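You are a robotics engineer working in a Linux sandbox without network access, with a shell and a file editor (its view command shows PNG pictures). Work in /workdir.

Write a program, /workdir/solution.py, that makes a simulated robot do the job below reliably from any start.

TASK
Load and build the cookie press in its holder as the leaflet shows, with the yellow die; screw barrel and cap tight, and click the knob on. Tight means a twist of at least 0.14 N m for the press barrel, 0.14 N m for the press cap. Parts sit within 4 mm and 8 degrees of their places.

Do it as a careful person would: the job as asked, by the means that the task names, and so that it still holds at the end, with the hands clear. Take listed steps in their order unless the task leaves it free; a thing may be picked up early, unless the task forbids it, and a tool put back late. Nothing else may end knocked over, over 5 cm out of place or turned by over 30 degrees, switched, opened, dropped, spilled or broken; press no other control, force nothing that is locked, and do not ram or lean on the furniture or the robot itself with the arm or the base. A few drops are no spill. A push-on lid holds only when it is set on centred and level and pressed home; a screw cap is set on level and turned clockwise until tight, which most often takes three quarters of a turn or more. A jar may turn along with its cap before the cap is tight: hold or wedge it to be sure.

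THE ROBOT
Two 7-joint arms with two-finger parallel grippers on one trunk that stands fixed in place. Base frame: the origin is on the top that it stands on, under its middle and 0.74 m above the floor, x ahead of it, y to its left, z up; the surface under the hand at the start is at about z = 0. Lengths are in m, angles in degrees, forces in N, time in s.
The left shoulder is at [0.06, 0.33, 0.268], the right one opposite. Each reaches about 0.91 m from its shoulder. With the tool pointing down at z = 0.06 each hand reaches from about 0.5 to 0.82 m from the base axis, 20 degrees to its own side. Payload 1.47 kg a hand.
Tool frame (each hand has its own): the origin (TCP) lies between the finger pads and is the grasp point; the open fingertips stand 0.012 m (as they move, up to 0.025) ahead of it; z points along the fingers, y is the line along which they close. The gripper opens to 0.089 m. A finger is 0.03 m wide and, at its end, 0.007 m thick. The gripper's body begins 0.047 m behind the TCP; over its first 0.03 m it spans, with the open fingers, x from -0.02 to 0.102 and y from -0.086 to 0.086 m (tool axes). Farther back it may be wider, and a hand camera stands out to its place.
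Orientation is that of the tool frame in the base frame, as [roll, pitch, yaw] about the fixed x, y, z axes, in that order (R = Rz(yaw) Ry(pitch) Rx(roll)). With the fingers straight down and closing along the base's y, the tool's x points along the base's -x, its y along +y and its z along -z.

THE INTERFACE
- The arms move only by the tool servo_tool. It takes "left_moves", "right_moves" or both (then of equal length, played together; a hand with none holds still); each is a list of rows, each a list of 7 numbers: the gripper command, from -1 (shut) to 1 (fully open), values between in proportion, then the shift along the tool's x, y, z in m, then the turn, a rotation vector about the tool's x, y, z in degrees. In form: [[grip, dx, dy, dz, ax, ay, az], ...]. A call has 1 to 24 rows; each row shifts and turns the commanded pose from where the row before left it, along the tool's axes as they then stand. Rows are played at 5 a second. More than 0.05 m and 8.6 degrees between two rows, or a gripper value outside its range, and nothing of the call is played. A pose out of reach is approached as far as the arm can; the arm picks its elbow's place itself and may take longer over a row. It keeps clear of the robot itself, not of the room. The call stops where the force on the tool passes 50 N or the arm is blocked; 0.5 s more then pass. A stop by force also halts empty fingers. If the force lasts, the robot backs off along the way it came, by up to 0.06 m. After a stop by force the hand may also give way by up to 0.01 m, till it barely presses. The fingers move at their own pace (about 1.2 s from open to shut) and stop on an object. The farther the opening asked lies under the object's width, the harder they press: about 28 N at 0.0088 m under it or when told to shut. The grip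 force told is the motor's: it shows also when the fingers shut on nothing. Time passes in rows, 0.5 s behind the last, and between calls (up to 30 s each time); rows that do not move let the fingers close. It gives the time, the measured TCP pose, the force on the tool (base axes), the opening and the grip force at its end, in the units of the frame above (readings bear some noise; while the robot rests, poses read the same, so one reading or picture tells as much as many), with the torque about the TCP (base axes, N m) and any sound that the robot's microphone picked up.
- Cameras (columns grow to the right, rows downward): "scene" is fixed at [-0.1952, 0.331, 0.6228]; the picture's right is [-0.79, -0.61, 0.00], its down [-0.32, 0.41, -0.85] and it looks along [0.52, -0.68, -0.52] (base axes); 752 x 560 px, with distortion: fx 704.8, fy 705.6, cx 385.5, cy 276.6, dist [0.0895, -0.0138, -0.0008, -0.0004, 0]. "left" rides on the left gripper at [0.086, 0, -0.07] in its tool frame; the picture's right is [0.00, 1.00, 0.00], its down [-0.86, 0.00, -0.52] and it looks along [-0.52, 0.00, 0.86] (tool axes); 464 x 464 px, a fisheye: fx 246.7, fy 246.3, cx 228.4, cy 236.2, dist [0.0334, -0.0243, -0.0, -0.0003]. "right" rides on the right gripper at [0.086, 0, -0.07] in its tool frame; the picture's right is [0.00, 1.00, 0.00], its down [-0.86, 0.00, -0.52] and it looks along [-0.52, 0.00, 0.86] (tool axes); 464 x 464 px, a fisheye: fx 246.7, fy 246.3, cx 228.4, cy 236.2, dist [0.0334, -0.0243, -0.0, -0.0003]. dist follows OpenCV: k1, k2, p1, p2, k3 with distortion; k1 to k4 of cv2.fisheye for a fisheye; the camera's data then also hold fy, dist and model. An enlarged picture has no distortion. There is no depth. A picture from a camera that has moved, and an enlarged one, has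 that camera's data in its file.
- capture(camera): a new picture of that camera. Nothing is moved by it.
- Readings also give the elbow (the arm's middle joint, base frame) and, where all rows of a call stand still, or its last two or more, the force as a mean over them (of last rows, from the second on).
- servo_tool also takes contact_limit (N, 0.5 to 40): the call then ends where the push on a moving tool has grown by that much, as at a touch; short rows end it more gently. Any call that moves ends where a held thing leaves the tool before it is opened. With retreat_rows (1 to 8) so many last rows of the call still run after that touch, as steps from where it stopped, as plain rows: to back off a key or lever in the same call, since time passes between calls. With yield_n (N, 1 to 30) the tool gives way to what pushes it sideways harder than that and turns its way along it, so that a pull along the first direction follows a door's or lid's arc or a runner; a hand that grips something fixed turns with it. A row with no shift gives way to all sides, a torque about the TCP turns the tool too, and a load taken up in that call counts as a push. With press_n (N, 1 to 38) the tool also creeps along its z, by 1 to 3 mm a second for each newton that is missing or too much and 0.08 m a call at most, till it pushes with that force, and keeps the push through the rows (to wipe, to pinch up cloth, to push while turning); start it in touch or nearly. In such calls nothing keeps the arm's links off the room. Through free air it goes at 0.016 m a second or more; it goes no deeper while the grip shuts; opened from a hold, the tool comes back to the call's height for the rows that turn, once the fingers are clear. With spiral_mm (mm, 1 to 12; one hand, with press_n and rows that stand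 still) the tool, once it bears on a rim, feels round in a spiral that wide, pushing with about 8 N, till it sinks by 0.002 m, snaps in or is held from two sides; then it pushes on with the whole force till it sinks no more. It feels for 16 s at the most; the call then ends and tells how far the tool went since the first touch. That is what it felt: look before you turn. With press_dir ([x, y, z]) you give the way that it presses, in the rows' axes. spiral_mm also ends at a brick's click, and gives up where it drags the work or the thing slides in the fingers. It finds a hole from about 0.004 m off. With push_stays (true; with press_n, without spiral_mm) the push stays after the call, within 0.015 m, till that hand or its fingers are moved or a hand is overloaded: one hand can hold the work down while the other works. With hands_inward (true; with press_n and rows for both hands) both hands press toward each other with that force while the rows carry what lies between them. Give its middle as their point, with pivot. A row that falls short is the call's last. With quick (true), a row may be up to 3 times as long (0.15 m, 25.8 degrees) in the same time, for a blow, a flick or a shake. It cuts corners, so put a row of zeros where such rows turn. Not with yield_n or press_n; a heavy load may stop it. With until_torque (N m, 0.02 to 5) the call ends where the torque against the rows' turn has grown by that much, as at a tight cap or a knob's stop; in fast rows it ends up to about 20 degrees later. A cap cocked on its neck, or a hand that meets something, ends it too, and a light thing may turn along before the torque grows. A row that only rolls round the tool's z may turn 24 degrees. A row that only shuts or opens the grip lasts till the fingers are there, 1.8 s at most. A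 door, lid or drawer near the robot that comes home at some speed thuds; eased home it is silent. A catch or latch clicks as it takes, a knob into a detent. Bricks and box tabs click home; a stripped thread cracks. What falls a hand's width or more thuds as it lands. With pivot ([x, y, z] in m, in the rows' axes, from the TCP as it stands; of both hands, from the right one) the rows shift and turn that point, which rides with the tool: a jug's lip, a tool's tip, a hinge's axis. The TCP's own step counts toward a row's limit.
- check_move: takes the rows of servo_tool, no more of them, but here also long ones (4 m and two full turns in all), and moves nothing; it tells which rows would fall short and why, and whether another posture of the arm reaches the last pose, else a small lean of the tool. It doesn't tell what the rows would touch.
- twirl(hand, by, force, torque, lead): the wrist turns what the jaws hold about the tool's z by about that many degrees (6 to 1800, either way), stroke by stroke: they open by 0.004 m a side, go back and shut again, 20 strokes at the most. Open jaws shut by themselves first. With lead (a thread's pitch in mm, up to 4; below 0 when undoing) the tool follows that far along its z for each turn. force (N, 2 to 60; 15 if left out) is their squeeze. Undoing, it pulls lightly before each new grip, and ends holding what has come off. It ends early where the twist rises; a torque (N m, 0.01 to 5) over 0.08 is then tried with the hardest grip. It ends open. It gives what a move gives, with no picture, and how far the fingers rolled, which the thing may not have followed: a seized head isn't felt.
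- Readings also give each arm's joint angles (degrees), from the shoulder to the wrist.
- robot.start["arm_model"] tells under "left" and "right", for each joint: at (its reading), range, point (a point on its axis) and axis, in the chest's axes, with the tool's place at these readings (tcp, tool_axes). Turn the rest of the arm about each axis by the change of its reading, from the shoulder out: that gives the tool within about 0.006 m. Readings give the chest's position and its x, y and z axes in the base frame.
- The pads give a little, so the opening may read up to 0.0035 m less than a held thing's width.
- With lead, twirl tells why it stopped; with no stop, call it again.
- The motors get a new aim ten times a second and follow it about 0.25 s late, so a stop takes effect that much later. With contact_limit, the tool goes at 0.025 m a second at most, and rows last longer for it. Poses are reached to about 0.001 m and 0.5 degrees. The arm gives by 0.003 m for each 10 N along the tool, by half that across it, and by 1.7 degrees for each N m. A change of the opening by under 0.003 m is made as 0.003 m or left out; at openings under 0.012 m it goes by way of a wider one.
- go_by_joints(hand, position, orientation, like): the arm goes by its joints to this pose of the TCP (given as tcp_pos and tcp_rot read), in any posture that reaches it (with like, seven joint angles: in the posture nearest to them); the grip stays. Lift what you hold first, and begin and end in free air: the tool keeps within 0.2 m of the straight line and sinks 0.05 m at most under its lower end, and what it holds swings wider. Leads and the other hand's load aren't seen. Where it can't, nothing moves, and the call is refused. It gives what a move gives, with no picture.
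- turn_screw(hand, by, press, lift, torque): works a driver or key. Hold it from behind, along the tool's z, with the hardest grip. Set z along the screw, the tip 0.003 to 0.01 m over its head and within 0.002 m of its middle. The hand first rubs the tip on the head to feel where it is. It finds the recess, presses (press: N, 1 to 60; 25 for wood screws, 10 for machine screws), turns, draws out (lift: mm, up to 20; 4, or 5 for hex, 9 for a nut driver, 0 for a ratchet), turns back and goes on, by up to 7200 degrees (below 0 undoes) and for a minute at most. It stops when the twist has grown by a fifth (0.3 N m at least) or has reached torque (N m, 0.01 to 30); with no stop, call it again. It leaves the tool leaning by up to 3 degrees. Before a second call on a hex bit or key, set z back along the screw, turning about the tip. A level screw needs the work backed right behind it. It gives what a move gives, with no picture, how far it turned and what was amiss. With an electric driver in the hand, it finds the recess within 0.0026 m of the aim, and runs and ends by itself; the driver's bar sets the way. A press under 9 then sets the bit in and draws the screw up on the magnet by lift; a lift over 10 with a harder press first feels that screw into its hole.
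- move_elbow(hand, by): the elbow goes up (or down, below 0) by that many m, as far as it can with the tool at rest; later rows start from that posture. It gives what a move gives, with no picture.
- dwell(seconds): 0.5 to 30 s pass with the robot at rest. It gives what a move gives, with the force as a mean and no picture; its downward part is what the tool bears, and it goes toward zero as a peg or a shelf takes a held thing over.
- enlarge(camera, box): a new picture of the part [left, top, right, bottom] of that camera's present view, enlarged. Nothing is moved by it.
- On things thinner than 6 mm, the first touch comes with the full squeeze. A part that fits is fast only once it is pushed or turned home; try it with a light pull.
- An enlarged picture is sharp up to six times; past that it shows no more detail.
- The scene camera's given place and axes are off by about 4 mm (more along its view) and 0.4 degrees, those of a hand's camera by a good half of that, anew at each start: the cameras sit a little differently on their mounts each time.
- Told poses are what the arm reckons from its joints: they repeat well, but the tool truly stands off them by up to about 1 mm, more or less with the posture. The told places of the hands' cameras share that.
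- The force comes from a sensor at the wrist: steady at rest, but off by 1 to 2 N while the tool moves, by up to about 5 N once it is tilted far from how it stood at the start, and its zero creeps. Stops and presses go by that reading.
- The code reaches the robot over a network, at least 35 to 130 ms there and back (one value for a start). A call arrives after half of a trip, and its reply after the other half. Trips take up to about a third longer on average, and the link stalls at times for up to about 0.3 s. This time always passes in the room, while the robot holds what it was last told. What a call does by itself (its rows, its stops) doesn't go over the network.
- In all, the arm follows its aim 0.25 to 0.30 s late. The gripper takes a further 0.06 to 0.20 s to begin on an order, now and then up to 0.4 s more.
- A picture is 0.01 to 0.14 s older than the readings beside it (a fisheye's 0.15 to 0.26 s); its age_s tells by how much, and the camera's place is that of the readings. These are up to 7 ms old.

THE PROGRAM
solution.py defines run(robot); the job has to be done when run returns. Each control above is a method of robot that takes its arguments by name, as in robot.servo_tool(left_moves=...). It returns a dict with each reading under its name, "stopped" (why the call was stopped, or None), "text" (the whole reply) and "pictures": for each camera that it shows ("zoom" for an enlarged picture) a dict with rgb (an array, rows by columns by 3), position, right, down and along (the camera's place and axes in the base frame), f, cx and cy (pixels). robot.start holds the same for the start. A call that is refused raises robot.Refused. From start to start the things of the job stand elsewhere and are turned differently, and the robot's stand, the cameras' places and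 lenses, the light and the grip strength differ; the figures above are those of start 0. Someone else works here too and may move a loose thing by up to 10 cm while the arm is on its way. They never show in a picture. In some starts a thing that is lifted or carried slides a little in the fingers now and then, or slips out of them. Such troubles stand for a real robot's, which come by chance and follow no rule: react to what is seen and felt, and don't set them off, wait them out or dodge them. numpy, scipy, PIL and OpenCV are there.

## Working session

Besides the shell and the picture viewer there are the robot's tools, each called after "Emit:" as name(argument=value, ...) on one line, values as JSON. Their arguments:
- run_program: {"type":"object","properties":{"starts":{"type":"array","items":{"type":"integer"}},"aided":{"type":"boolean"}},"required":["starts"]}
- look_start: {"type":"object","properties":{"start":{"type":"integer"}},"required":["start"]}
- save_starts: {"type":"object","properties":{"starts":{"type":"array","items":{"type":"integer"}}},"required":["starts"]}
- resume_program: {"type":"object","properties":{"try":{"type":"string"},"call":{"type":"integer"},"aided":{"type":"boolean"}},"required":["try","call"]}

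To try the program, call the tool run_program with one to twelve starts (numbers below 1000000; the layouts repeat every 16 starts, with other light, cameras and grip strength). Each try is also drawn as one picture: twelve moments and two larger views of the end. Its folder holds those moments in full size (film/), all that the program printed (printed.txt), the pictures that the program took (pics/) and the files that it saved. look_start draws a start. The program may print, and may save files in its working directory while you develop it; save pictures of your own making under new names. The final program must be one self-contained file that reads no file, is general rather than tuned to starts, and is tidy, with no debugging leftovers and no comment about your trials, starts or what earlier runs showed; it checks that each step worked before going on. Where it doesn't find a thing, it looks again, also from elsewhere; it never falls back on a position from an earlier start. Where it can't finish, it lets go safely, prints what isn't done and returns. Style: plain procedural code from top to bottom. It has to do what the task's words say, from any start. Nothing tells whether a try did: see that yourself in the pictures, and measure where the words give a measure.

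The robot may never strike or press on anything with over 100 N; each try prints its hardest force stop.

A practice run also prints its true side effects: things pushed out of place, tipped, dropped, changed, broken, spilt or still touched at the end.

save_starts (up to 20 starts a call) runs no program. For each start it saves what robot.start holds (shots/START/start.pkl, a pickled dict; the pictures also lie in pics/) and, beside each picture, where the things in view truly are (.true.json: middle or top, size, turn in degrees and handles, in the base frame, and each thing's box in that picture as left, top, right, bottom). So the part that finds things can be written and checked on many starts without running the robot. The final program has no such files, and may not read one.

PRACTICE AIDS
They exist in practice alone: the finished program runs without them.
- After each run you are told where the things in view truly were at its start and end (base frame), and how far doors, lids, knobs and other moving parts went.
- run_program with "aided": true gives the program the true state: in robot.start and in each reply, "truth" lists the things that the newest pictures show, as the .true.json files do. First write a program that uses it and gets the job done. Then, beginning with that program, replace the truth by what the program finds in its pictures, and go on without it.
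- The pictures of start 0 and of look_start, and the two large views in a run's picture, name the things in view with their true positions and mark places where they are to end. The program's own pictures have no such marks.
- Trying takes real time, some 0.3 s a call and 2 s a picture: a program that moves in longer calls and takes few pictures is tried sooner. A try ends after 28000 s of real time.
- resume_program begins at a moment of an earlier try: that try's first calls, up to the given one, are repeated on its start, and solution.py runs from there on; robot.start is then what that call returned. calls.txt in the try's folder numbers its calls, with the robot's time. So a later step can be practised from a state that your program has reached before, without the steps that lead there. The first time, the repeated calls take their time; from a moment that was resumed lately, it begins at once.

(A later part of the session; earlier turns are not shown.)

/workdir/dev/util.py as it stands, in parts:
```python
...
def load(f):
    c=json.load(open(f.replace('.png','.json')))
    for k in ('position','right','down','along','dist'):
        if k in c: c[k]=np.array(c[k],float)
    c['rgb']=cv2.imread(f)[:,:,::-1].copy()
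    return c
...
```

```bash
cd /workdir && cat src/i_build.py src/z_debug.py
```

```text
# ---------------------------------------------------------------- building the press

# For each part, the height of the edge that it has to pass, and how far down its underside is carried.
WAY_IN = {"ring": (0.021, 0.012), "die": (0.034, 0.0315), "barrel": (0.034, 0.031), "cocoa": (0.113, 0.098),
          "vanilla": (0.113, 0.098), "piston": (0.113, 0.080), "cap": (0.150, 0.112), "knob": (0.168, 0.160)}
# For each part, a circle (radius, height) on its top that shows from above once it is in place.
IN_VIEW = {"ring": (0.0245, 0.034), "die": (0.015, 0.024), "cocoa": (0.01, 0.052), "vanilla": (0.01, 0.080),
           "piston": (0.014, 0.0895), "cap": (0.02, 0.119), "knob": (0.012, 0.165)}
FEEL_ROUND = [np.zeros(3)] + [r * R[:, 0] for r in (0.0015, 0.003) for R in turn(UP, np.arange(0.0, 360, 60) + r * 2e4)]
TIGHT = 0.3
LIFT = 0.018


def grip_height(name):
    """How far the TCP is above the underside of a part that is held for fitting."""
    return GRIP[name][3] + tip_reach(GRIP[name][0])


def clearing_height(name):
    return max(WAY_IN[name][0] + 0.05, HOVER)


def free_stroke(hand, name, q):
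    """How far the hand can turn clockwise at the height for screwing, from the posture on top."""
    p, R, _ = forward(hand, q)
    p[0, 2] = SEAT[name] + grip_height(name)
    q, balls = q[None], hand_balls(GRIP[name][0] + JAW_PLAY)
    for stroke in range(0, 201, 20):
        q, sound = inverse(hand, p, turn(UP, -float(stroke)) @ R, q)
        wrapped = stroke and abs(q[0, 6] - roll) > 90
        if wrapped or not sound[0] or clearance(hand, q, balls, loose_posts(), resting_arm(hand))[0] < 0:
            return stroke - 20
        roll = q[0, 6]
    return 200


def plan_station(hand, name):
    """The posture above the press from which a part goes in, with plain table behind it for the camera."""
    p, axes = seated(name, hand)
    R = np.array([tool_axes(yaw) for yaw in grasp_yaws(name, (p, axes))])
    low, top = WAY_IN[name][1], clearing_height(name)
    p[2] = low + grip_height(name)
    plans = []
    for swivels in ([S["swivel"][hand]], SWIVELS):
        for merit, k, q in ways_down(hand, p, R, GRIP[name][0] + JAW_PLAY, loose_posts(name), (0, top - low), swivels):
            eye = p + (top - low) * UP + R[k] @ S["lens"][hand]["eye"]
            middle = middle_of(name, (np.r_[p[:2], top], axes))
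            behind = (eye + (middle - eye) * eye[2] / (eye[2] - middle[2]))[None, None]
            plain = min(gap_to_posts(behind, np.zeros(1), all_posts(name) + feet())[0], gap_to_room(behind, np.zeros(1))[0])
            stroke = free_stroke(hand, name, q) if name in ("barrel", "cap") else 200
            if stroke >= 60:
                plans.append((merit + 0.15 * min(plain, 0.08) + 5e-5 * stroke, q, R[k], stroke))
        if plans:
            return max(plans, key=lambda plan: plan[0])[1:]
    return None


def feet():
    return [(*foot[:2], 0.07, 0.3) for foot in [S["arm"][hand]["foot"] for hand in HANDS] + [np.zeros(3)]]


def underside(hand):
    return held_pose(hand)[0][2]


def lower_in(hand, centre, R):
    """Lowers the held part into the press; where it catches on an edge, it is tried a little aside."""
    name, hold = S["held"]
    edge, low = WAY_IN[name]
    bears = name not in ("cocoa", "vanilla")
    for aside in FEEL_ROUND:
        p = np.r_[centre[:2], 0] + aside - R @ hold[0]
        if underside(hand) < edge:
            rise(hand, edge + 0.004 - underside(hand))
        if underside(hand) > edge + 0.03:
            move(hand, p + (edge + 0.025) * UP, R)
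        align(hand, p + max(edge + 0.004, underside(hand)) * UP, R)
        move(hand, p + (low - 0.004 * bears) * UP, R, pace=0.002, contact_limit=3)
        state(hand, 'lowered %s to %.1f' % (name, underside(hand) * 1000))  # DEBUG
        if not still_holds(hand):
            return False
        if underside(hand) < low + 0.002:
            return True
    return False


def twist(hand):
    return S["now"][hand + "_torque"][2]


def screw(hand, name, R, stroke):
    """Screws the held part down stroke by stroke; tells whether it ends tight and at its right height."""
    width, axis = GRIP[name][0] + 0.01, seated(name, hand)[0][:2]
    for _ in range(1500 // stroke + 2):
        set_grip(hand, width)
        back = (heading(R[:, 0]) - heading(tool_pose(hand)[1][:, 0]) + 90) % 360 - 90
        play(hand, [[0, 0, 0, 0, 0, -back / 10]] * 10 if back > 8 else [])
        align(hand, np.r_[axis, tool_pose(hand)[0][2]], R)
        zero = twist(hand)
        set_grip(hand, 0.0)
        stopped = play(hand, [[0, 0, 0, 0, 0, 10]] * (stroke // 10 - 2), press_n=4, until_torque=0.14)
        state(hand, 'stroke %.1f' % (underside(hand) * 1000))  # DEBUG
        for _ in range(10 if stopped or twist(hand) - zero > 0.12 else 0):
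            if twist(hand) - zero > TIGHT:
                break
            play(hand, [[0, 0, 0, 0, 0, 2]])
            state(hand, '  step')  # DEBUG
        if twist(hand) - zero > 0.8 * TIGHT:
            return abs(underside(hand) - SEAT[name]) < 0.003
    return False


def is_in_place(hand, name):
    """Looks down into the press for the part's colour where its top should be."""
    centre = seated(name, hand)[0] * [1, 1, 0]
    R = np.array([tool_axes(yaw) for yaw in np.arange(0.0, 360, 20)])
    set_grip(hand, FULL_OPENING)
    if not visit(hand, centre + (clearing_height(name) + 0.03) * UP - R @ S["lens"][hand]["eye"] * [1, 1, 0], R):
        return False
    view = mark_colours(close_view(hand, centre + IN_VIEW[name][1] * UP, 0.045))
    pixels = project(view, centre + solid([IN_VIEW[name]]))[None]
    share = sample(view["grey" if name == "piston" else COLOUR[name]], pixels).mean()
    debug('in place', name, '%.2f' % share)  # DEBUG
    draw(view, name, seated(name, hand), 'place')  # DEBUG
    return share > 0.6


def fitting_plans(name, pose):
    return plan_fitting_grasps(name, pose, [hand for hand in HANDS if plan_station(hand, name)])


def put_back(hand):
    """Sets down again a part that couldn't be fitted."""
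    if still_holds(hand):
        name = S["held"][0]
        rise(hand, max(0.0, clearing_height(name) - underside(hand)))
        set_down(hand, 0.0, lambda pose: True)


def fit(name):
    """One try at fetching a part and fitting it."""
    if not make_ready(name, lambda pose: fitting_plans(name, pose)):
        return False
    plan = fitting_plans(name, S["things"][name])[0]
    hand = plan["hand"]
    q, R, stroke = plan_station(hand, name)
    if not pick(name, plan):
        return False
    debug('station', np.round(q), stroke)  # DEBUG
    if not (go(hand, q) and still_holds(hand)):
        put_back(hand)
        return False
    check_hold(hand)
    if not lower_in(hand, seated(name, hand)[0], R):
        put_back(hand)
        return False
    done = name not in ("barrel", "cap") or screw(hand, name, R, stroke)
    let_go(hand, GRIP[name][0] + JAW_PLAY, clearing_height(name) - WAY_IN[name][1])
    S["built"].append(name)
    if not (done and (name == "barrel" or is_in_place(hand, name))):
        S["built"].pop()
    return name in S["built"]


# ---------------------------------------------------------------- the knob

# The knob needs a harder push than the dough under the piston can bear. So one hand lifts the rod,
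# the other, the helper, holds it from the side, and the first then presses the knob on.
ROD_TOP = 0.150
HELPER_HEIGHT = 0.139
HELPER_STANDOFF = 0.07


def rod_pinch(hand):
    """The TCP's place for pinching the top of the rod."""
    return np.r_[S["holder"][hand][:2], ROD_TOP - 0.009 + tip_reach(0.01)]


def away_from_rod(balls):
    """An arm's balls without those of the fingers at the rod, which the other hand has to come close to."""
    return balls[np.linalg.norm(balls[:, :3] - np.r_[S["holder"]["right"][:2], ROD_TOP], axis=1) > 0.06]


def plan_handover(hand):
    """Poses in which this hand holds the rod from above and the other one from the side, best first."""
    helper, plans = OTHER[hand], []
    R = np.array([tool_axes(yaw, -90.0) for yaw in np.arange(0.0, 360, 15)])
    p = np.r_[S["holder"][helper][:2], HELPER_HEIGHT] - 0.01 * R[:, :, 2]
    index, q = postures(helper, p, R)
    start, sound = inverse(helper, (p - HELPER_STANDOFF * R[:, :, 2])[index], R[index], q)
    for k, holding, standing in zip(index[sound], q[sound], start[sound]):
        S["helper"] = away_from_rod(robot_balls(helper, holding, 0.03))
        axes = tool_axes(heading(R[k, :, 2]))
        for merit, _, above in ways_down(hand, rod_pinch(hand) + LIFT * UP, axes[None], 0.03, loose_posts("knob"), (0, 0.06))[:1]:
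            builder = away_from_rod(robot_balls(hand, inverse(hand, rod_pinch(hand) + LIFT * UP, axes[None], above[None])[0][0], 0.01))
            room = clearance(helper, [holding, standing], hand_balls(0.03), loose_posts(), builder).min()
            if room > 0:
                plans.append({"merit": merit + min(room, 0.012) - 4e-5 * abs(holding[2]), "hand": hand, "q": above, "R": axes,
                              "helper": S["helper"], "standing": standing, "grip": (p[k], R[k])})
    S["helper"] = None
    return sorted(plans, key=lambda plan: -plan["merit"])


def knob_grasps(plan, pose):
    """The ways to take the knob while the helper holds the rod."""
    helper, S["helper"] = S["helper"], plan["helper"]
    plans = plan_fitting_grasps("knob", pose, [plan["hand"]])
    S["helper"] = helper
    return plans


def hand_rod_over(plan):
    """Lifts the piston off the dough and leaves its rod in the helper's jaws, with the top end free."""
    hand, helper = plan["hand"], OTHER[plan["hand"]]
    if not engage(hand):
        return False
    set_grip(hand, 0.03)
    set_grip(helper, 0.03)
    S["helper"] = plan["helper"]
    if not (go(hand, plan["q"]) and go(helper, plan["standing"])):
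        return False
    align(hand, rod_pinch(hand) + 0.03 * UP, plan["R"])
    if move(hand, rod_pinch(hand), plan["R"], pace=0.002, contact_limit=3):
        return False
    set_grip(hand, 0.0)
    state(hand, 'rod pinched')  # DEBUG
    if not holds(hand, "piston") or move(hand, rod_pinch(hand) + LIFT * UP, plan["R"], pace=0.003, contact_limit=5):
        return False
    state(hand, 'rod lifted')  # DEBUG
    p, R = plan["grip"]
    align(helper, p - 0.05 * R[:, 2], R)
    snap(helper, np.r_[S["holder"][helper][:2], 0.145])  # DEBUG
    if move(helper, p, R, pace=0.004, contact_limit=4):
        state(helper, 'helper stopped')  # DEBUG
        return False
    align(helper, p, R)
    state(helper, 'helper in')  # DEBUG
    set_grip(helper, 0.0)
    state(helper, 'helper shut')  # DEBUG
    if not holds(helper, "piston"):
        return False
    set_grip(hand, 0.03)
    rise(hand, 0.06)
    state(helper, 'helper alone')  # DEBUG
    snap(hand, np.r_[S["holder"][hand][:2], 0.16])  # DEBUG
    return holds(helper, "piston")


def press_knob(plan):
    """Fetches the knob and presses it onto the held rod till it clicks."""
    hand = plan["hand"]
    grasps = knob_grasps(plan, S["things"]["knob"])
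    if not (grasps and pick("knob", grasps[0]) and go(hand, plan["q"]) and still_holds(hand)):
        return False
    check_hold(hand)
    if not lower_in(hand, seated("knob", hand)[0], plan["R"]):
        return False
    for force in (14, 18, 22, 26):
        play(hand, np.zeros((8, 6)), press_n=force)
        state(hand, 'press %.1f' % (underside(hand) * 1000))  # DEBUG
        state(OTHER[hand], '   helper')  # DEBUG
        if "snap" in str(S["now"].get("heard")):
            return True
    return False


def withdraw_helper(plan):
    helper = OTHER[plan["hand"]]
    p, R = plan["grip"]
    set_grip(helper, 0.03)
    if np.linalg.norm(tool_pose(helper)[0] - p) < HELPER_STANDOFF:
        move(helper, p - HELPER_STANDOFF * R[:, 2], R)


def fit_knob():
    """One try at clicking the knob on."""
    plans = sorted(plan_handover("right")[:6] + plan_handover("left")[:6], key=lambda plan: -plan["merit"])
    if not (plans and make_ready("knob", lambda pose: any(knob_grasps(plan, pose) for plan in plans))):
        return False
    plan = next(plan for plan in plans if knob_grasps(plan, S["things"]["knob"]))
    hand = plan["hand"]
    debug('handover', hand, np.round(plan["q"]), np.round(plan["standing"]), plan["merit"])  # DEBUG
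    clicked = hand_rod_over(plan) and press_knob(plan)
    if clicked:
        rise(hand, 0.004)
        withdraw_helper(plan)
        move(hand, tool_pose(hand)[0] - (LIFT + 0.004) * UP, pace=0.0015, contact_limit=2)
        state(hand, 'knob down %.1f' % (underside(hand) * 1000))  # DEBUG
        let_go(hand, GRIP["knob"][0] + JAW_PLAY, 0.08)
        S["built"].append("knob")
    else:
        if S["held"]:
            rise(hand, 0.04)
        withdraw_helper(plan)
        if not S["held"]:
            let_go(hand, 0.03, 0.04)
    S["helper"] = None
    engage(hand)
    put_back(hand)
    if clicked and not is_in_place(hand, "knob"):
        S["built"].pop()
    return "knob" in S["built"]


# ---------------------------------------------------------------- the job

def run(robot):
    S.clear()
    S.update(robot=robot, now=robot.start, grip=dict.fromkeys(HANDS, 1.0), random=np.random.default_rng(0),
             offset=dict.fromkeys(HANDS, np.zeros(6)), swivel={}, active="right", helper=None, held=None,
             holder={}, things={}, clutter=[], built=[], leaflets=[])
    S["arm"] = {hand: learn_arm(hand) for hand in HANDS}
    S["lens"] = {hand: learn_lens(hand) for hand in HANDS}
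    # Until the wall has been seen, the right arm goes no farther toward it than it stands now.
    balls = other_arm("left")
    S["walls"] = [np.array([[0, 1, 0, (balls[:, 1] - balls[:, 3]).min() - 0.02]])]
    try:
        if any(survey(stray) for stray in (0.0, 0.05, 0.08)):
            for name in GRIP:
                debug('====', name, S["now"]["time_s"])  # DEBUG
                if not any(fit_knob() if name == "knob" else fit(name) for _ in range(TRIES)):
                    break
    except robot.Refused as refusal:
        print("Refused:", refusal)
    put_back(S["active"])
    for hand in (S["active"], OTHER[S["active"]]):
        park(hand)
    missing = [name for name in GRIP if name not in S["built"]]
    print("Not fitted: " + ", ".join(missing) if missing else "The press is built.")


TRIES = 3
np.set_printoptions(precision=4, suppress=True, linewidth=200)


def debug(*a):
    print('[%d]' % S.get('calls', 0), *a)


def state(h, tag=''):
    r = S['now']
    debug(tag, h[0], r[h + '_tcp_pos'], 'yaw', r[h + '_tcp_rot'][2], 'F', r[h + '_wrist_force'], 'Tz', r[h + '_torque'][2], 'w', r[h + '_width'], r[h + '_finger_force'], (r['stopped'] or '')[:90], r.get('heard') or '')


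def draw(view, name, pose, tag):
    im = view['rgb'][:, :, ::-1].copy()
    im[view['clear'] == 0] = im[view['clear'] == 0] * 0.8 + np.array([0, 40, 0])
    _, px, _ = outline(view, BODY[name] @ pose[1].T + pose[0])
    for u in px[::2]:
        cv2.circle(im, tuple(np.round(u * 8).astype(int)), 8, (0, 255, 0), -1, cv2.LINE_AA, 3)
    cv2.imwrite('d%03d_%s_%s.jpg' % (S.get('calls', 0), tag, name), im)
    import pickle
    pickle.dump({'view': {k: v for k, v in view.items() if k in ('eye', 'axes', 'f', 'fy', 'cx', 'cy', 'model', 'dist', 'hand')}, 'clear': view['clear'] > 0.5, 'name': name, 'pose': pose,
                 'tool': tool_pose(view['hand']), 'held': S['held'], 'table': S['table'], 'rgb': view['rgb']}, open('d%03d_%s_%s.pkl' % (S.get('calls', 0), tag, name), 'wb'))


def snap(hand, point):
    view = close_view(hand, point, 0.04)
    if view is not None:
        draw(view, 'cap', seated('cap', hand), 'snap')


_call = call


def call(control, **arguments):
    S['calls'] = S.get('calls', 0) + 1
    reply = _call(control, **arguments)
    if reply.get('heard') and 'snap' not in str(reply.get('heard')):
        debug('HEARD', reply['heard'])
    if reply.get('stopped') and 'as much as was asked' not in reply['stopped']:
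        debug('STOPPED', control, reply['stopped'][:200])
    return reply
```

```bash
cd /workdir && ls runs shots v | head -150; ls start0/pics; cat shots/0/pics/000_scene.true.json | head -80
```

```text
runs:
002_start0
003_start0
004_start9
005_start2
006_start9
007_start9
008_start9
009_start9
010_start9
011_start9
012_start9
013_start9
014_start9
015_start22
015_start24
016_start16
016_start17
016_start18
016_start19
016_start20
016_start21
016_start23
016_start25
016_start26
016_start27
016_start30
016_start31
017_start0
017_start9

shots:
0
1
10
11
12
13
14
15
2
3
4
5
6
7
8
9

v:
a.jpg
a.png
b.jpg
b.png
cal9.npy
cal9.pkl
left.jpg
list.txt
right.jpg
scene0.jpg
scene1.jpg
000_left.json
000_left.png
000_right.json
000_right.png
000_scene.json
000_scene.png
{"time_s": 0.0, "things": [{"name": "press ring", "centre": [0.185, -0.293, 0.011], "size": [0.062, 0.054, 0.022], "yaw": -126.0, "tilt": 0, "foot_top_z": [0.0, 0.022], "box": [417, 361, 462, 403]}, {"name": "press die", "centre": [0.368, -0.064, 0.004], "size": [0.04, 0.04, 0.008], "yaw": 123.0, "tilt": 0, "foot_top_z": [0.0, 0.008], "box": [196, 411, 231, 438]}, {"name": "cocoa dough", "centre": [0.19, -0.15, 0.014], "size": [0.035, 0.035, 0.028], "yaw": -85.0, "tilt": 0, "foot_top_z": [0.0, 0.028], "box": [354, 422, 384, 459]}, {"name": "vanilla dough", "centre": [0.412, -0.24, 0.014], "size": [0.035, 0.035, 0.028], "yaw": -43.0, "tilt": 0, "foot_top_z": [0.0, 0.028], "box": [274, 323, 301, 352]}, {"name": "press piston", "centre": [0.399, -0.316, 0.035], "size": [0.037, 0.037, 0.07], "yaw": -55.0, "tilt": 0, "foot_top_z": [0.0, 0.07], "box": [317, 284, 342, 330]}, {"name": "press barrel", "centre": [0.457, 0.0, 0.022], "size": [0.045, 0.045, 0.088], "yaw": 82.0, "tilt": 90, "foot_top_z": [0.0, 0.045], "box":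 [76, 379, 165, 447]}, {"name": "press cap", "centre": [0.436, -0.16, 0.008], "size": [0.054, 0.054, 0.016], "yaw": 4.0, "tilt": 0, "foot_top_z": [0.0, 0.016], "box": [213, 346, 255, 380]}, {"name": "press knob", "centre": [0.142, -0.44, 0.012], "size": [0.032, 0.032, 0.024], "yaw": -118.0, "tilt": 0, "foot_top_z": [0.0, 0.024]}, {"name": "press die", "centre": [0.343, 0.01, 0.004], "size": [0.04, 0.04, 0.008], "yaw": -90.0, "tilt": 0, "foot_top_z": [0.0, 0.008], "box": [158, 454, 197, 486]}, {"name": "press die", "centre": [0.258, 0.01, 0.004], "size": [0.04, 0.04, 0.008], "yaw": -90.0, "tilt": 0, "foot_top_z": [0.0, 0.008], "box": [208, 489, 248, 524]}, {"name": "leaflet", "centre": [0.625, -0.188, 0.133], "size": [0.42, 0.193, 0.265], "yaw": -90.0, "tilt": 0, "foot_top_z": [0.0, 0.265], "box": [-3, 98, 303, 412]}, {"name": "round mould cup", "centre": [0.408, 0.145, 0.015], "size": [0.036, 0.036, 0.03], "yaw": -90.0, "tilt": 0, "foot_top_z": [0.0, 0.03]}, {"name": "hexagon mould cup", "centre": [0.328, 0.145, 0.015], "size": [0.037, 0.043, 0.03], "yaw": -106.0, "tilt": 0, "foot_top_z": [0.0, 0.03]}, {"name": "square mould cup", "centre": [0.248, 0.153, 0.015], "size": [0.037, 0.037, 0.03], "yaw": -98.0, "tilt": 0, "foot_top_z": [0.0, 0.03]}, {"name": "mould button", "centre": [0.438, 0.23, 0.008], "size": [0.024, 0.024, 0.016], "yaw": -90.0, "tilt": 0, "foot_top_z": [0.0, 0.016]}, {"name": "mould button", "centre": [0.243, 0.212, 0.008], "size": [0.024, 0.024, 0.016], "yaw": -90.0, "tilt": 0, "foot_top_z": [0.0, 0.016]}]}
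```

```bash
cd /workdir && cat runs/017_start0/printed.txt | cut -c1-220 | sed -n 1,140p
```

```text
holder fit [4, 3, 3, 4] [ 328.58 -190.34   -0.24   -0.89   -1.97    2.8     0.61    1.29    1.25] rms 0.155
holder fit [4, 3, 3, 4] [ 328.58 -190.34   -0.24   -0.86   -1.95    2.8     0.72    1.2     1.19] rms 0.155
holder fit [4, 4, 2, 4] [ 329.16 -190.85    0.01    0.72    1.98   -0.42    3.84    0.72   -0.04] rms 0.495
holder fit [4, 4, 2, 4] [ 329.16 -190.84    0.02    0.71    2.     -0.42    3.97    0.77   -0.01] rms 0.492
[50] things {'cap': [437.0, -161.0, 8.0, np.float64(1.0)], 'die': [369.0, -65.0, 4.0, np.float64(1.0)], 'vanilla': [414.0, -242.0, 14.0, np.float64(1.0)], 'barrel': [459.0, -3.0, 22.0, np.float64(0.0)], 'piston': [401.0,
[50] ==== ring 81.1
[50] pick ring left lean -0 [ 59.  41.  28.  78. -20.  66. 137.]
[59] inspect ring score 0.77 support 0.38 [ 181.3 -299.3   10.7] up 1.0
[59] inspect ring score 0.77 support 0.38 [ 181.3 -299.3   10.7] up 1.0
[59] inspect ring score 0.77 support 0.39 [ 181.3 -299.3   10.8] up 1.0
[59] inspect ring score 0.75 support 0.99 [ 184.6 -294.9   10.7] up 1.0
[59] pick ring left lean -0 [ 59.  41.  28.  78. -20.  66. 143.]
[62] inspect ring score 0.80 support 0.99 [ 185.3 -294.2   10.8] up 1.0
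[73] gripped l [0.1854, -0.2941, 0.0332] yaw 53.1 F [0.2, -0.1, 0.3] Tz 0.01 w 0.0538 27.2  
[74] station [ 63.  27.  -0.  96.   0.  57. 152.] 200
[77] hold ring slid [-0.58  0.    0.85] turned -0.4 support 0.97
[81] lowered ring to 11.7 l [0.3279, -0.1911, 0.0452] yaw 89.7 F [0.3, 0.0, 0.3] Tz 0.01 w 0.0538 27.0 stopped in row 20 (left hand): the force on the tool changed by as much as was asked; the  
[86] in place ring 1.00
[86] ==== die 135.9
[86] pick die left lean -0 [ 52.  13.  -0. 118.   0.  49. 127.]
[90] inspect die score 0.91 support 0.90 [368.6 -64.7   4. ] up 1.0
[101] gripped l [0.3679, -0.0652, 0.0264] yaw 75.2 F [0.1, -0.1, 0.0] Tz 0.0 w 0.0406 26.8  
[102] station [63. 27. -0. 96.  0. 56. 77.] 200
[103] STOPPED go_by_joints stopped (left hand): the held thing left the tool; the commanded pose is now the measured one
Stopped on the way: stopped (left hand): the held thing left the tool; the commanded pose is now the measured one
The die has slipped out
Looking for the die
[128] things {'cap': [438.0, -161.0, 8.0, np.float64(1.0)], 'vanilla': [414.0, -242.0, 14.0, np.float64(1.0)], 'die': [263.0, -168.0, 4.0, np.float64(1.0)], 'barrel': [459.0, -3.0, 22.0, np.float64(0.0)], 'piston': [401.
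[128] pick die right lean -0 [ 20. -38.  20. 165.  16.  52.  26.]
[131] inspect die score 0.89 support 0.65 [ 262.4 -167.6    4. ] up 1.0
[142] gripped r [0.2628, -0.1678, 0.0267] yaw 0.0 F [0.2, 0.2, 0.5] Tz 0.0 w 0.041 27.7  
[143] station [ 27. -25.  -0. 158.   0.  47.  12.] 200
[145] hold die slid [-7.92 -0.    8.14] turned -6.7 support 0.69
[151] lowered die to 32.1 r [0.3293, -0.1915, 0.0589] yaw 14.8 F [0.1, 0.3, 1.4] Tz 0.0 w 0.041 27.8 stopped in row 16 (right hand): the force on the tool changed by as much as was asked; the 
[156] in place die 1.00
[156] ==== barrel 235.9
[156] pick barrel right lean -45 [  33.    5.    0.  136.   87.   28. -119.]
[160] inspect barrel score 0.88 support 0.67 [458.5  -0.6  22.2] up 0.0
[171] gripped r [0.4578, -0.008, 0.0293] yaw 82.1 F [0.0, -0.3, 1.0] Tz 0.04 w 0.0 23.0  
[172] missed r [0.4586, -0.0084, 0.0297] yaw 82.2 F [-0.1, -0.1, 1.0] Tz 0.03 w 0.0608 0.1  
Missed the barrel
Looking for the barrel
[198] things {'cap': [437.0, -162.0, 8.0, np.float64(1.0)], 'vanilla': [413.0, -242.0, 14.0, np.float64(1.0)], 'barrel': [420.0, -89.0, 22.0, np.float64(0.0)], 'piston': [401.0, -317.0, 35.0, np.float64(1.0)], 'cocoa': [
[198] pick barrel left lean -45 [ 63.  52.  -0.  60. -29. 103. 140.]
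[202] inspect barrel score 0.90 support 0.66 [418.7 -87.5  22.2] up 0.0
[213] gripped l [0.4157, -0.0945, 0.0301] yaw 68.6 F [-2.9, -0.3, 0.8] Tz -0.28 w 0.0449 27.2  
[217] hold barrel slid [-4.26  0.    5.14] turned 1.0 support 0.32
[219] set down -1.1 l [0.2843, -0.3156, 0.0507] yaw 139.8 F [-0.5, -0.3, 1.6] Tz 0.05 w 0.0449 27.4 stopped in row 15 (left hand): the force on the tool changed by as much as was asked; the  
[221] pick barrel left lean -0 [ 59.  54.  26.  46. -21.  83. -82.]
[225] inspect barrel score 0.66 support 0.53 [ 290.2 -320.8   44. ] up 1.0
[225] inspect barrel score 0.66 support 0.55 [ 290.1 -320.7   44. ] up 1.0
[225] inspect barrel score 0.56 support 0.22 [ 313.4 -318.8   22.2] up 0.0
[225] inspect barrel score 0.52 support 0.21 [ 315.8 -318.7   22.2] up 0.0
Looking for the barrel
[250] things {'cap': [437.0, -162.0, 8.0, np.float64(1.0)], 'vanilla': [413.0, -242.0, 14.0, np.float64(1.0)], 'piston': [401.0, -317.0, 35.0, np.float64(1.0)], 'cocoa': [191.0, -151.0, 14.0, np.float64(1.0)], 'knob': [1
[250] pick barrel right lean -0 [  2. -50.  -0. 164.   0.  66. 107.]
[253] inspect barrel score 0.31 support 0.52 [ 290.9 -322.    44. ] up 1.0
[253] inspect barrel score 0.31 support 0.52 [ 290.9 -322.    44. ] up 1.0
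[253] inspect barrel score 0.30 support 0.13 [ 293.  -314.8   22.2] up 0.0
[253] inspect barrel score 0.30 support 0.17 [ 290.7 -319.5   22.2] up 0.0
Looking for the barrel
[277] things {'cap': [438.0, -162.0, 8.0, np.float64(1.0)], 'vanilla': [413.0, -242.0, 14.0, np.float64(1.0)], 'piston': [401.0, -317.0, 35.0, np.float64(1.0)], 'cocoa': [191.0, -152.0, 14.0, np.float64(1.0)], 'knob': [1
[277] pick barrel left lean -0 [ 60.  55.  26.  44. -21.  84. 153.]
[282] inspect barrel score 0.77 support 0.66 [ 290.9 -320.7   44. ] up 1.0
[292] gripped l [0.2906, -0.321, 0.0793] yaw 75.0 F [0.1, 0.7, 2.2] Tz 0.01 w 0.0449 26.6  
[293] station [63. 24. -0. 92.  0. 64. 92.] 200
[296] hold barrel slid [ 2.94 -0.   -1.45] turned -7.3 support 0.56
[302] lowered barrel to 26.8 l [0.3289, -0.1905, 0.1051] yaw 30.1 F [0.1, 0.1, -0.5] Tz 0.0 w 0.0449 26.8  
[309] stroke 26.8 l [0.3281, -0.1903, 0.1051] yaw -150.6 F [-0.7, 0.8, 4.4] Tz 0.07 w 0.0449 27.0  
[315] stroke 24.6 l [0.328, -0.1909, 0.1029] yaw -150.2 F [-0.5, 1.5, 4.0] Tz 0.05 w 0.0445 26.8  
[323] stroke 22.7 l [0.3287, -0.1902, 0.101] yaw -149.9 F [0.0, 1.8, 4.4] Tz 0.06 w 0.0445 27.0  
[327] stroke 20.9 l [0.3289, -0.1897, 0.0992] yaw -150.1 F [0.9, 2.0, 2.8] Tz 0.04 w 0.0449 27.3  
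[335] stroke 19.5 l [0.3287, -0.1906, 0.0978] yaw -150.4 F [-0.1, 1.6, 4.6] Tz 0.06 w 0.0449 27.0  
[343] stroke 18.4 l [0.3288, -0.1904, 0.0967] yaw -150.2 F [0.0, 2.0, 6.4] Tz 0.05 w 0.0449 27.2  
[351] stroke 15.5 l [0.3283, -0.1909, 0.0938] yaw -150.1 F [-0.4, 1.8, 4.6] Tz 0.05 w 0.0449 27.1  
[359] stroke 13.7 l [0.3281, -0.1906, 0.092] yaw -150.5 F [-1.2, 1.5, 4.5] Tz 0.05 w 0.0449 27.8  
[364] stroke 11.8 l [0.3287, -0.1907, 0.0901] yaw -150.4 F [-0.4, 1.8, 4.8] Tz 0.05 w 0.0449 27.6  
Not fitted: barrel, cocoa, vanilla, piston, cap, knob
```

```bash
cd /workdir && ls runs/017_start0 runs/017_start0/film runs/017_start9 | head -150; ls runs/002_start0/pics runs/003_start0/pics | head -60
```

```text
runs/017_start0:
calls.txt
d059_inspect_ring.jpg
d059_inspect_ring.pkl
d062_inspect_ring.jpg
d062_inspect_ring.pkl
d077_hold_ring.jpg
d077_hold_ring.pkl
d086_place_ring.jpg
d086_place_ring.pkl
d090_inspect_die.jpg
d090_inspect_die.pkl
d131_inspect_die.jpg
d131_inspect_die.pkl
d145_hold_die.jpg
d145_hold_die.pkl
d156_place_die.jpg
d156_place_die.pkl
d160_inspect_barrel.jpg
d160_inspect_barrel.pkl
d202_inspect_barrel.jpg
d202_inspect_barrel.pkl
d217_hold_barrel.jpg
d217_hold_barrel.pkl
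d225_inspect_barrel.jpg
d225_inspect_barrel.pkl
d253_inspect_barrel.jpg
d253_inspect_barrel.pkl
d282_inspect_barrel.jpg
d282_inspect_barrel.pkl
d296_hold_barrel.jpg
d296_hold_barrel.pkl
film
film.png
pics
printed.txt
solution.py

runs/017_start0/film:
00_0s.png
01_23s.png
02_49s.png
03_86s.png
04_111s.png
05_139s.png
06_180s.png
07_224s.png
08_282s.png
09_391s.png
10_491s.png
11_599s.png

runs/017_start9:
calls.txt
d053_inspect_ring.jpg
d053_inspect_ring.pkl
d068_hold_ring.jpg
d068_hold_ring.pkl
d087_place_ring.jpg
d087_place_ring.pkl
d090_inspect_die.jpg
d090_inspect_die.pkl
d105_hold_die.jpg
d105_hold_die.pkl
d116_place_die.jpg
d116_place_die.pkl
d119_inspect_barrel.jpg
d119_inspect_barrel.pkl
d147_inspect_barrel.jpg
d147_inspect_barrel.pkl
d176_inspect_barrel.jpg
d176_inspect_barrel.pkl
film
film.png
pics
printed.txt
solution.py
runs/002_start0/pics:
000_left.json
000_left.png
000_right.json
000_right.png
000_scene.json
000_scene.png
002_zoom.json
002_zoom.png
004_right.json
004_right.png
005_zoom.json
005_zoom.png
008_right.json
008_right.png
009_zoom.json
009_zoom.png
010_zoom.json
010_zoom.png
011_zoom.json
011_zoom.png
012_zoom.json
012_zoom.png
014_zoom.json
014_zoom.png
015_zoom.json
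015_zoom.png
016_zoom.json
016_zoom.png
017_zoom.json
017_zoom.png
018_zoom.json
018_zoom.png
019_zoom.json
019_zoom.png
020_zoom.json
020_zoom.png
021_zoom.json
021_zoom.png
022_zoom.json
022_zoom.png

runs/003_start0/pics:
000_left.json
000_left.png
000_right.json
000_right.png
000_scene.json
000_scene.png
025_right.json
025_right.png
026_zoom.json
026_zoom.png
028_right.json
028_right.png
029_zoom.json
029_zoom.png
031_right.json
031_right.png
032_zoom.json
```

```bash
cd /workdir && cat dev/mont.py dev/util.py dev/truth.py
```

```text
import sys,cv2,numpy as np
out,nc,sz=sys.argv[1],int(sys.argv[2]),int(sys.argv[3])
ims=[]
for f in sys.argv[4:]:
    im=cv2.imread(f); s=sz/max(im.shape[:2])
    im=cv2.resize(im,None,fx=s,fy=s,interpolation=cv2.INTER_AREA if s<1 else cv2.INTER_CUBIC)
    cv2.putText(im,f.split('/')[-1].split('.')[0],(3,14),0,0.5,(255,0,255),1)
    ims.append(im)
h=max(i.shape[0] for i in ims); w=max(i.shape[1] for i in ims)
ims=[cv2.copyMakeBorder(i,0,h-i.shape[0],0,w-i.shape[1],0) for i in ims]
while len(ims)%nc: ims.append(ims[0]*0)
cv2.imwrite(out,np.vstack([np.hstack(ims[i:i+nc]) for i in range(0,len(ims),nc)]))
import json,glob
def load(f):
    c=json.load(open(f.replace('.png','.json')))
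    for k in ('position','right','down','along','dist'):
        if k in c: c[k]=np.array(c[k],float)
    c['rgb']=cv2.imread(f)[:,:,::-1].copy()
    return c
def tile(ims,nc,out):
    ims=list(ims)
    h=max(i.shape[0] for i in ims); w=max(i.shape[1] for i in ims)
    ims=[cv2.copyMakeBorder(i,0,h-i.shape[0],0,w-i.shape[1],0) for i in ims]
    while len(ims)%nc: ims.append(ims[0]*0)
    cv2.imwrite(out,np.vstack([np.hstack(ims[i:i+nc]) for i in range(0,len(ims),nc)]))
def draw_body(im,view,body,pose,col=(0,255,0),sc=1):
    _,px,n=outline(view,body@pose[1].T+pose[0])
    for u in px[::2]: cv2.circle(im,tuple(np.round((u+0.5)*sc*8-4).astype(int)),4,col,-1,cv2.LINE_AA,3)
import pickle,json,glob,sys,time
np.set_printoptions(precision=4,suppress=True,linewidth=170)
exec(open('/workdir/dev/util.py').read())
class Fake: pass
def truth_of(i):
    T={}
    for cam in ['scene','left','right']:
        for t in json.load(open(f'/workdir/shots/{i%16}/pics/000_{cam}.true.json'))['things']:
            T[(t['name'],tuple(t['centre']))]=t
    T=list(T.values()); out={}
    dies=[t for t in T if t['name']=='press die' and t['yaw']==-90 and t['tilt']==0]
    blue=max(dies,key=lambda t:t['centre'][0])
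    for t in T:
        n=t['name'].replace('press ','').replace(' dough','')
        if t in dies: n='blue' if t is blue else 'green'
        if n=='leaflet' and t['centre'][1]>0.1: n='leaflet2'
        while n in out: n+='_'
        out[n]=t
    sh=np.array(blue['centre'][:2])-[0.343,0.01]
    return out,sh
def fake(i):
    r=Fake(); r.start=pickle.load(open(f'/workdir/shots/{i}/start.pkl','rb'))
    S.clear(); S['robot']=r; S['now']=dict(r.start); S['arm']={h:learn_arm(h) for h in HANDS}
    return r
def survey_views(n,run=None):
    d=run or glob.glob(f'/workdir/runs/01[56]_start{n}')[0]
    fs=[f for f in sorted(glob.glob(d+'/pics/*.png')) if ('_left' in f or '_right' in f) and '/000_' not in f][:8]
    return [dict(corrected(load(f),np.zeros(6)),hand='left' if '_left' in f else 'right') for f in fs]
SURV=[16,17,18,19,20,21,22,23,24,25,26,27,30,31]
def truth_all(n):
    T,sh=truth_of(n)
    if 'knob' not in T: T['knob']=dict(centre=[0.118,-0.424,0.012],yaw=62.,size=[.032,.032,.024])
    T['holder']=dict(centre=[0.3285+sh[0],-0.19+sh[1],0.01],yaw=0.)
    return T,sh
def survey_fake(n):
    fake(n%16); S['offset']={h:np.zeros(6) for h in HANDS}; out=[]
    d=glob.glob(f'/workdir/runs/01[56]_start{n}')[0]
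    fs=[f for f in sorted(glob.glob(d+'/pics/*.png')) if ('_left' in f or '_right' in f) and '/000_' not in f][:8]
    Q=[[-30,-54,25,139,20,92,j] for j in (-164,-104,-14,76)]+[[59,-14,0,116,0,78,j] for j in (-111,-31,59,149)]
    S['lens']={h:learn_lens(h) for h in HANDS}
    for f,q in zip(fs,Q):
        h='left' if '_left' in f else 'right'; pic=load(f); v=corrected(pic,np.zeros(6))
        R=v['axes']@S['lens'][h]['axes'].T; p=v['eye']-R@S['lens'][h]['eye']
        q,_=inverse(h,p,R[None],[q]); S['now'][h+'_joint angles']=q[0]; S['now'][OTHER[h]+'_joint angles']=PARKED[OTHER[h]]
        out.append(hand_view(h,pic))
    S['table']={h:table_colour([v for v in out if v['hand']==h]) for h in HANDS}
    return [mark_colours(v) for v in out]
def label_image(v):
    im=np.full(v['rgb'].shape,(90,0,90),np.uint8)
    for c,col in dict(table=(200,160,120),light=(255,255,255),dark=(0,0,0),red=(0,0,255),brown=(20,70,130),cream=(160,230,255),yellow=(0,220,220)).items(): im[v[c]>0]=col
    im[v['clear']==0]=im[v['clear']==0]//2+np.array([0,100,0],np.uint8)
    return im
```

```bash
cd /workdir && python3 dev/mont.py v/a.png 4 380 runs/002_start0/pics/0{02,05,09,10,11,12,14,15,16,17,18,19}_zoom.png
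```

```text
(no output)
```

View /workdir/v/a.png

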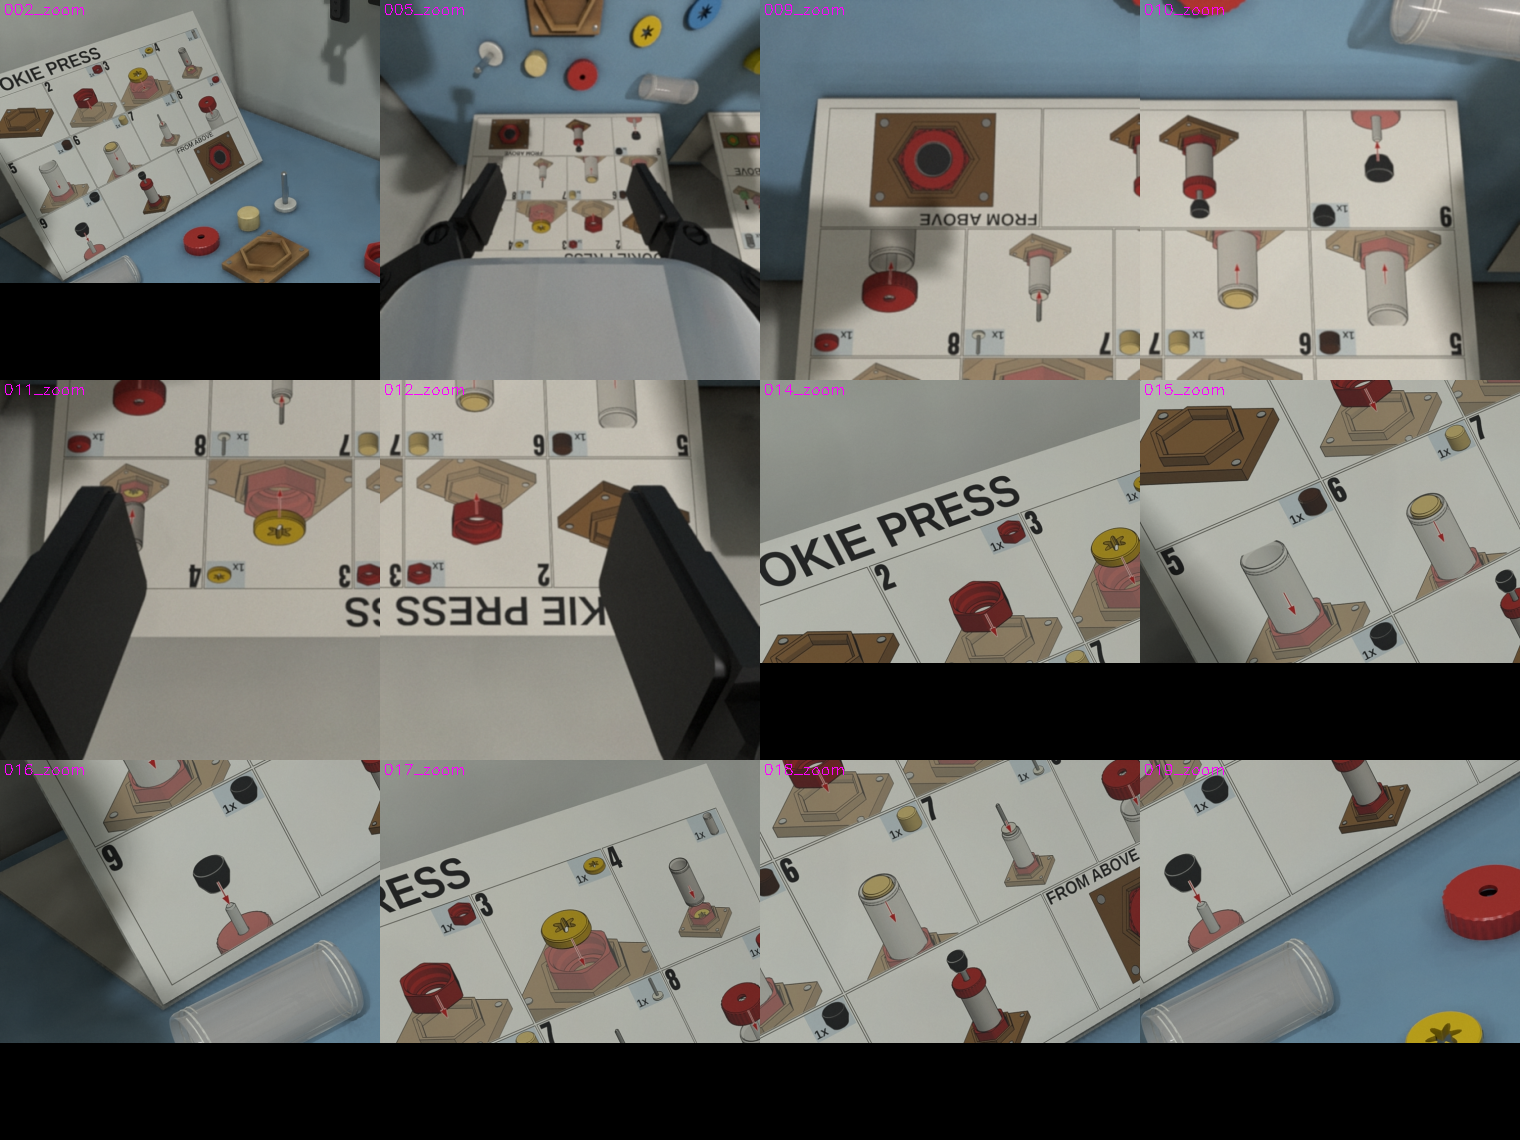

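```bash
cd /workdir && cat > dev/raw.py <<'E'
import sys,pickle,cv2,numpy as np
out,nc,sz=sys.argv[1],int(sys.argv[2]),int(sys.argv[3])
ims=[]
for f in sys.argv[4:]:
    im=pickle.load(open(f,'rb'))['rgb'][:,:,::-1].copy(); s=sz/max(im.shape[:2])
    im=cv2.resize(im,None,fx=s,fy=s,interpolation=cv2.INTER_AREA if s<1 else cv2.INTER_CUBIC)
    cv2.putText(im,f.split('/')[-1].split('.')[0],(3,14),0,0.5,(255,0,255),1)
    ims.append(im)
h=max(i.shape[0] for i in ims); w=max(i.shape[1] for i in ims)
ims=[cv2.copyMakeBorder(i,0,h-i.shape[0],0,w-i.shape[1],0) for i in ims]
while len(ims)%nc: ims.append(ims[0]*0)
cv2.imwrite(out,np.vstack([np.hstack(ims[i:i+nc]) for i in range(0,len(ims),nc)]))
E
python3 dev/raw.py v/a.png 2 760 runs/017_start0/d{160_inspect,202_inspect,217_hold,296_hold}_barrel.pkl
```

```text
(no output)
```

View /workdir/v/a.png

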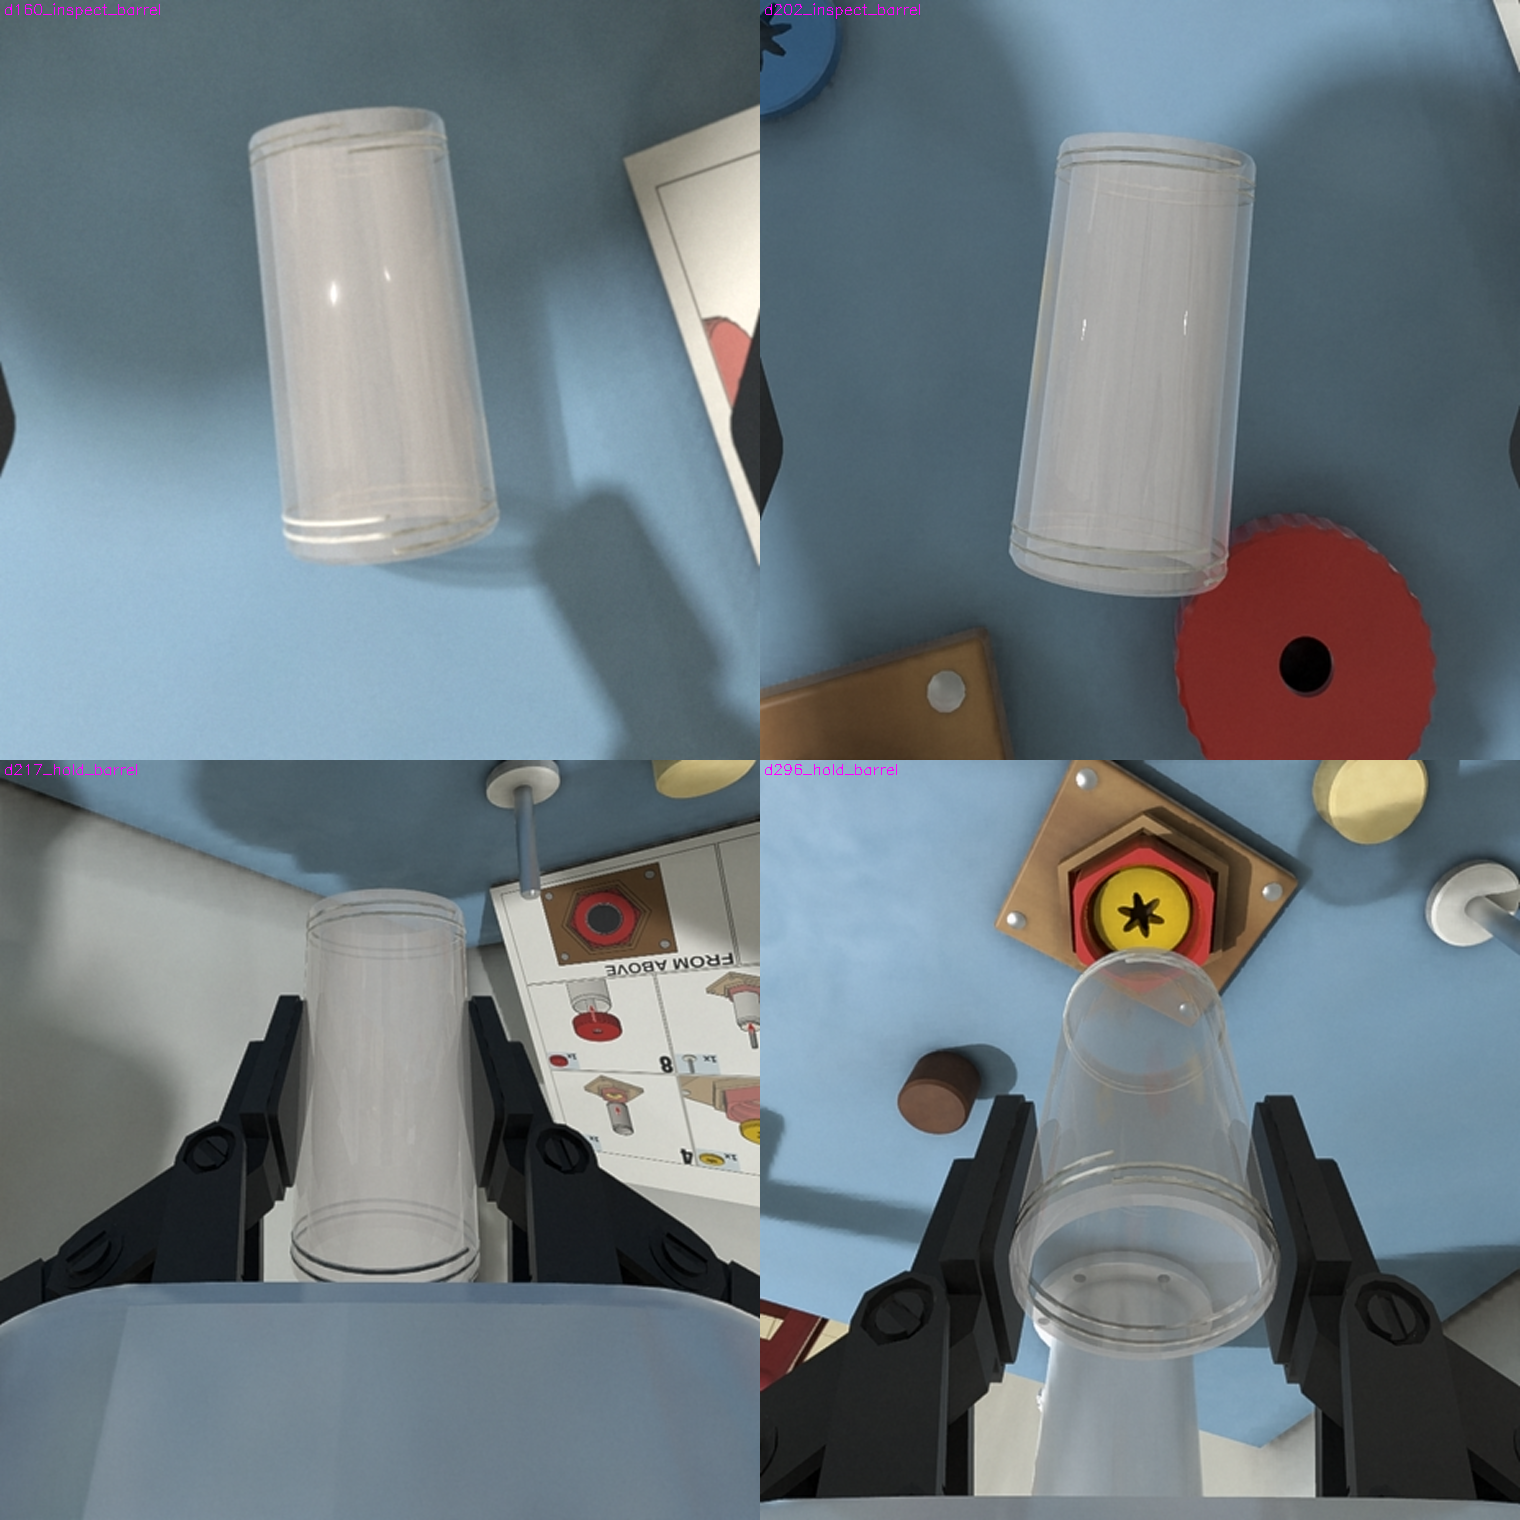

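```bash
cd /workdir && cp solution.py v/sol_017.py && sed -n 195,222p runs/017_start0/calls.txt | cut -c1-200; sed -n 290,312p runs/017_start0/calls.txt | cut -c1-200; cat > solution.py <<'E'
def run(robot):
    r = robot.capture(camera="scene")
    for t in r.get("truth", []):
        if "barrel" in t["name"] or "die" in t["name"] or "ring" in t["name"]:
            print(t)
E
```

```text
195 291.9 s go_by_joints
196 292.0 s capture
197 294.6 s go_by_joints
198 294.8 s capture
199 299.8 s go_by_joints
200 301.3 s go_by_joints
201 302.1 s servo_tool
202 302.2 s enlarge
203 303.8 s servo_tool
204 304.8 s servo_tool
205 305.6 s servo_tool
206 306.5 s servo_tool
207 307.3 s servo_tool
208 312.4 s servo_tool
209 313.3 s servo_tool
210 314.1 s servo_tool
211 315.0 s servo_tool
212 315.9 s servo_tool
213 317.8 s servo_tool
214 319.5 s servo_tool
215 323.3 s go_by_joints
216 326.3 s go_by_joints
217 326.4 s enlarge
218 327.9 s servo_tool
219 331.8 s servo_tool
220 333.0 s servo_tool
221 334.7 s servo_tool
222 340.0 s go_by_joints
290 446.5 s servo_tool
291 447.4 s servo_tool
292 449.4 s servo_tool
293 451.2 s servo_tool
294 452.6 s go_by_joints
295 454.1 s go_by_joints
296 454.2 s enlarge
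297 455.2 s servo_tool
298 456.1 s servo_tool
299 457.0 s servo_tool
300 457.9 s servo_tool
301 458.7 s servo_tool
302 462.8 s servo_tool
303 463.8 s servo_tool
304 464.7 s servo_tool
305 465.5 s servo_tool
306 466.5 s servo_tool
307 467.3 s servo_tool
308 469.3 s servo_tool
309 476.0 s servo_tool
310 477.7 s servo_tool
311 480.3 s servo_tool
312 481.2 s servo_tool
```

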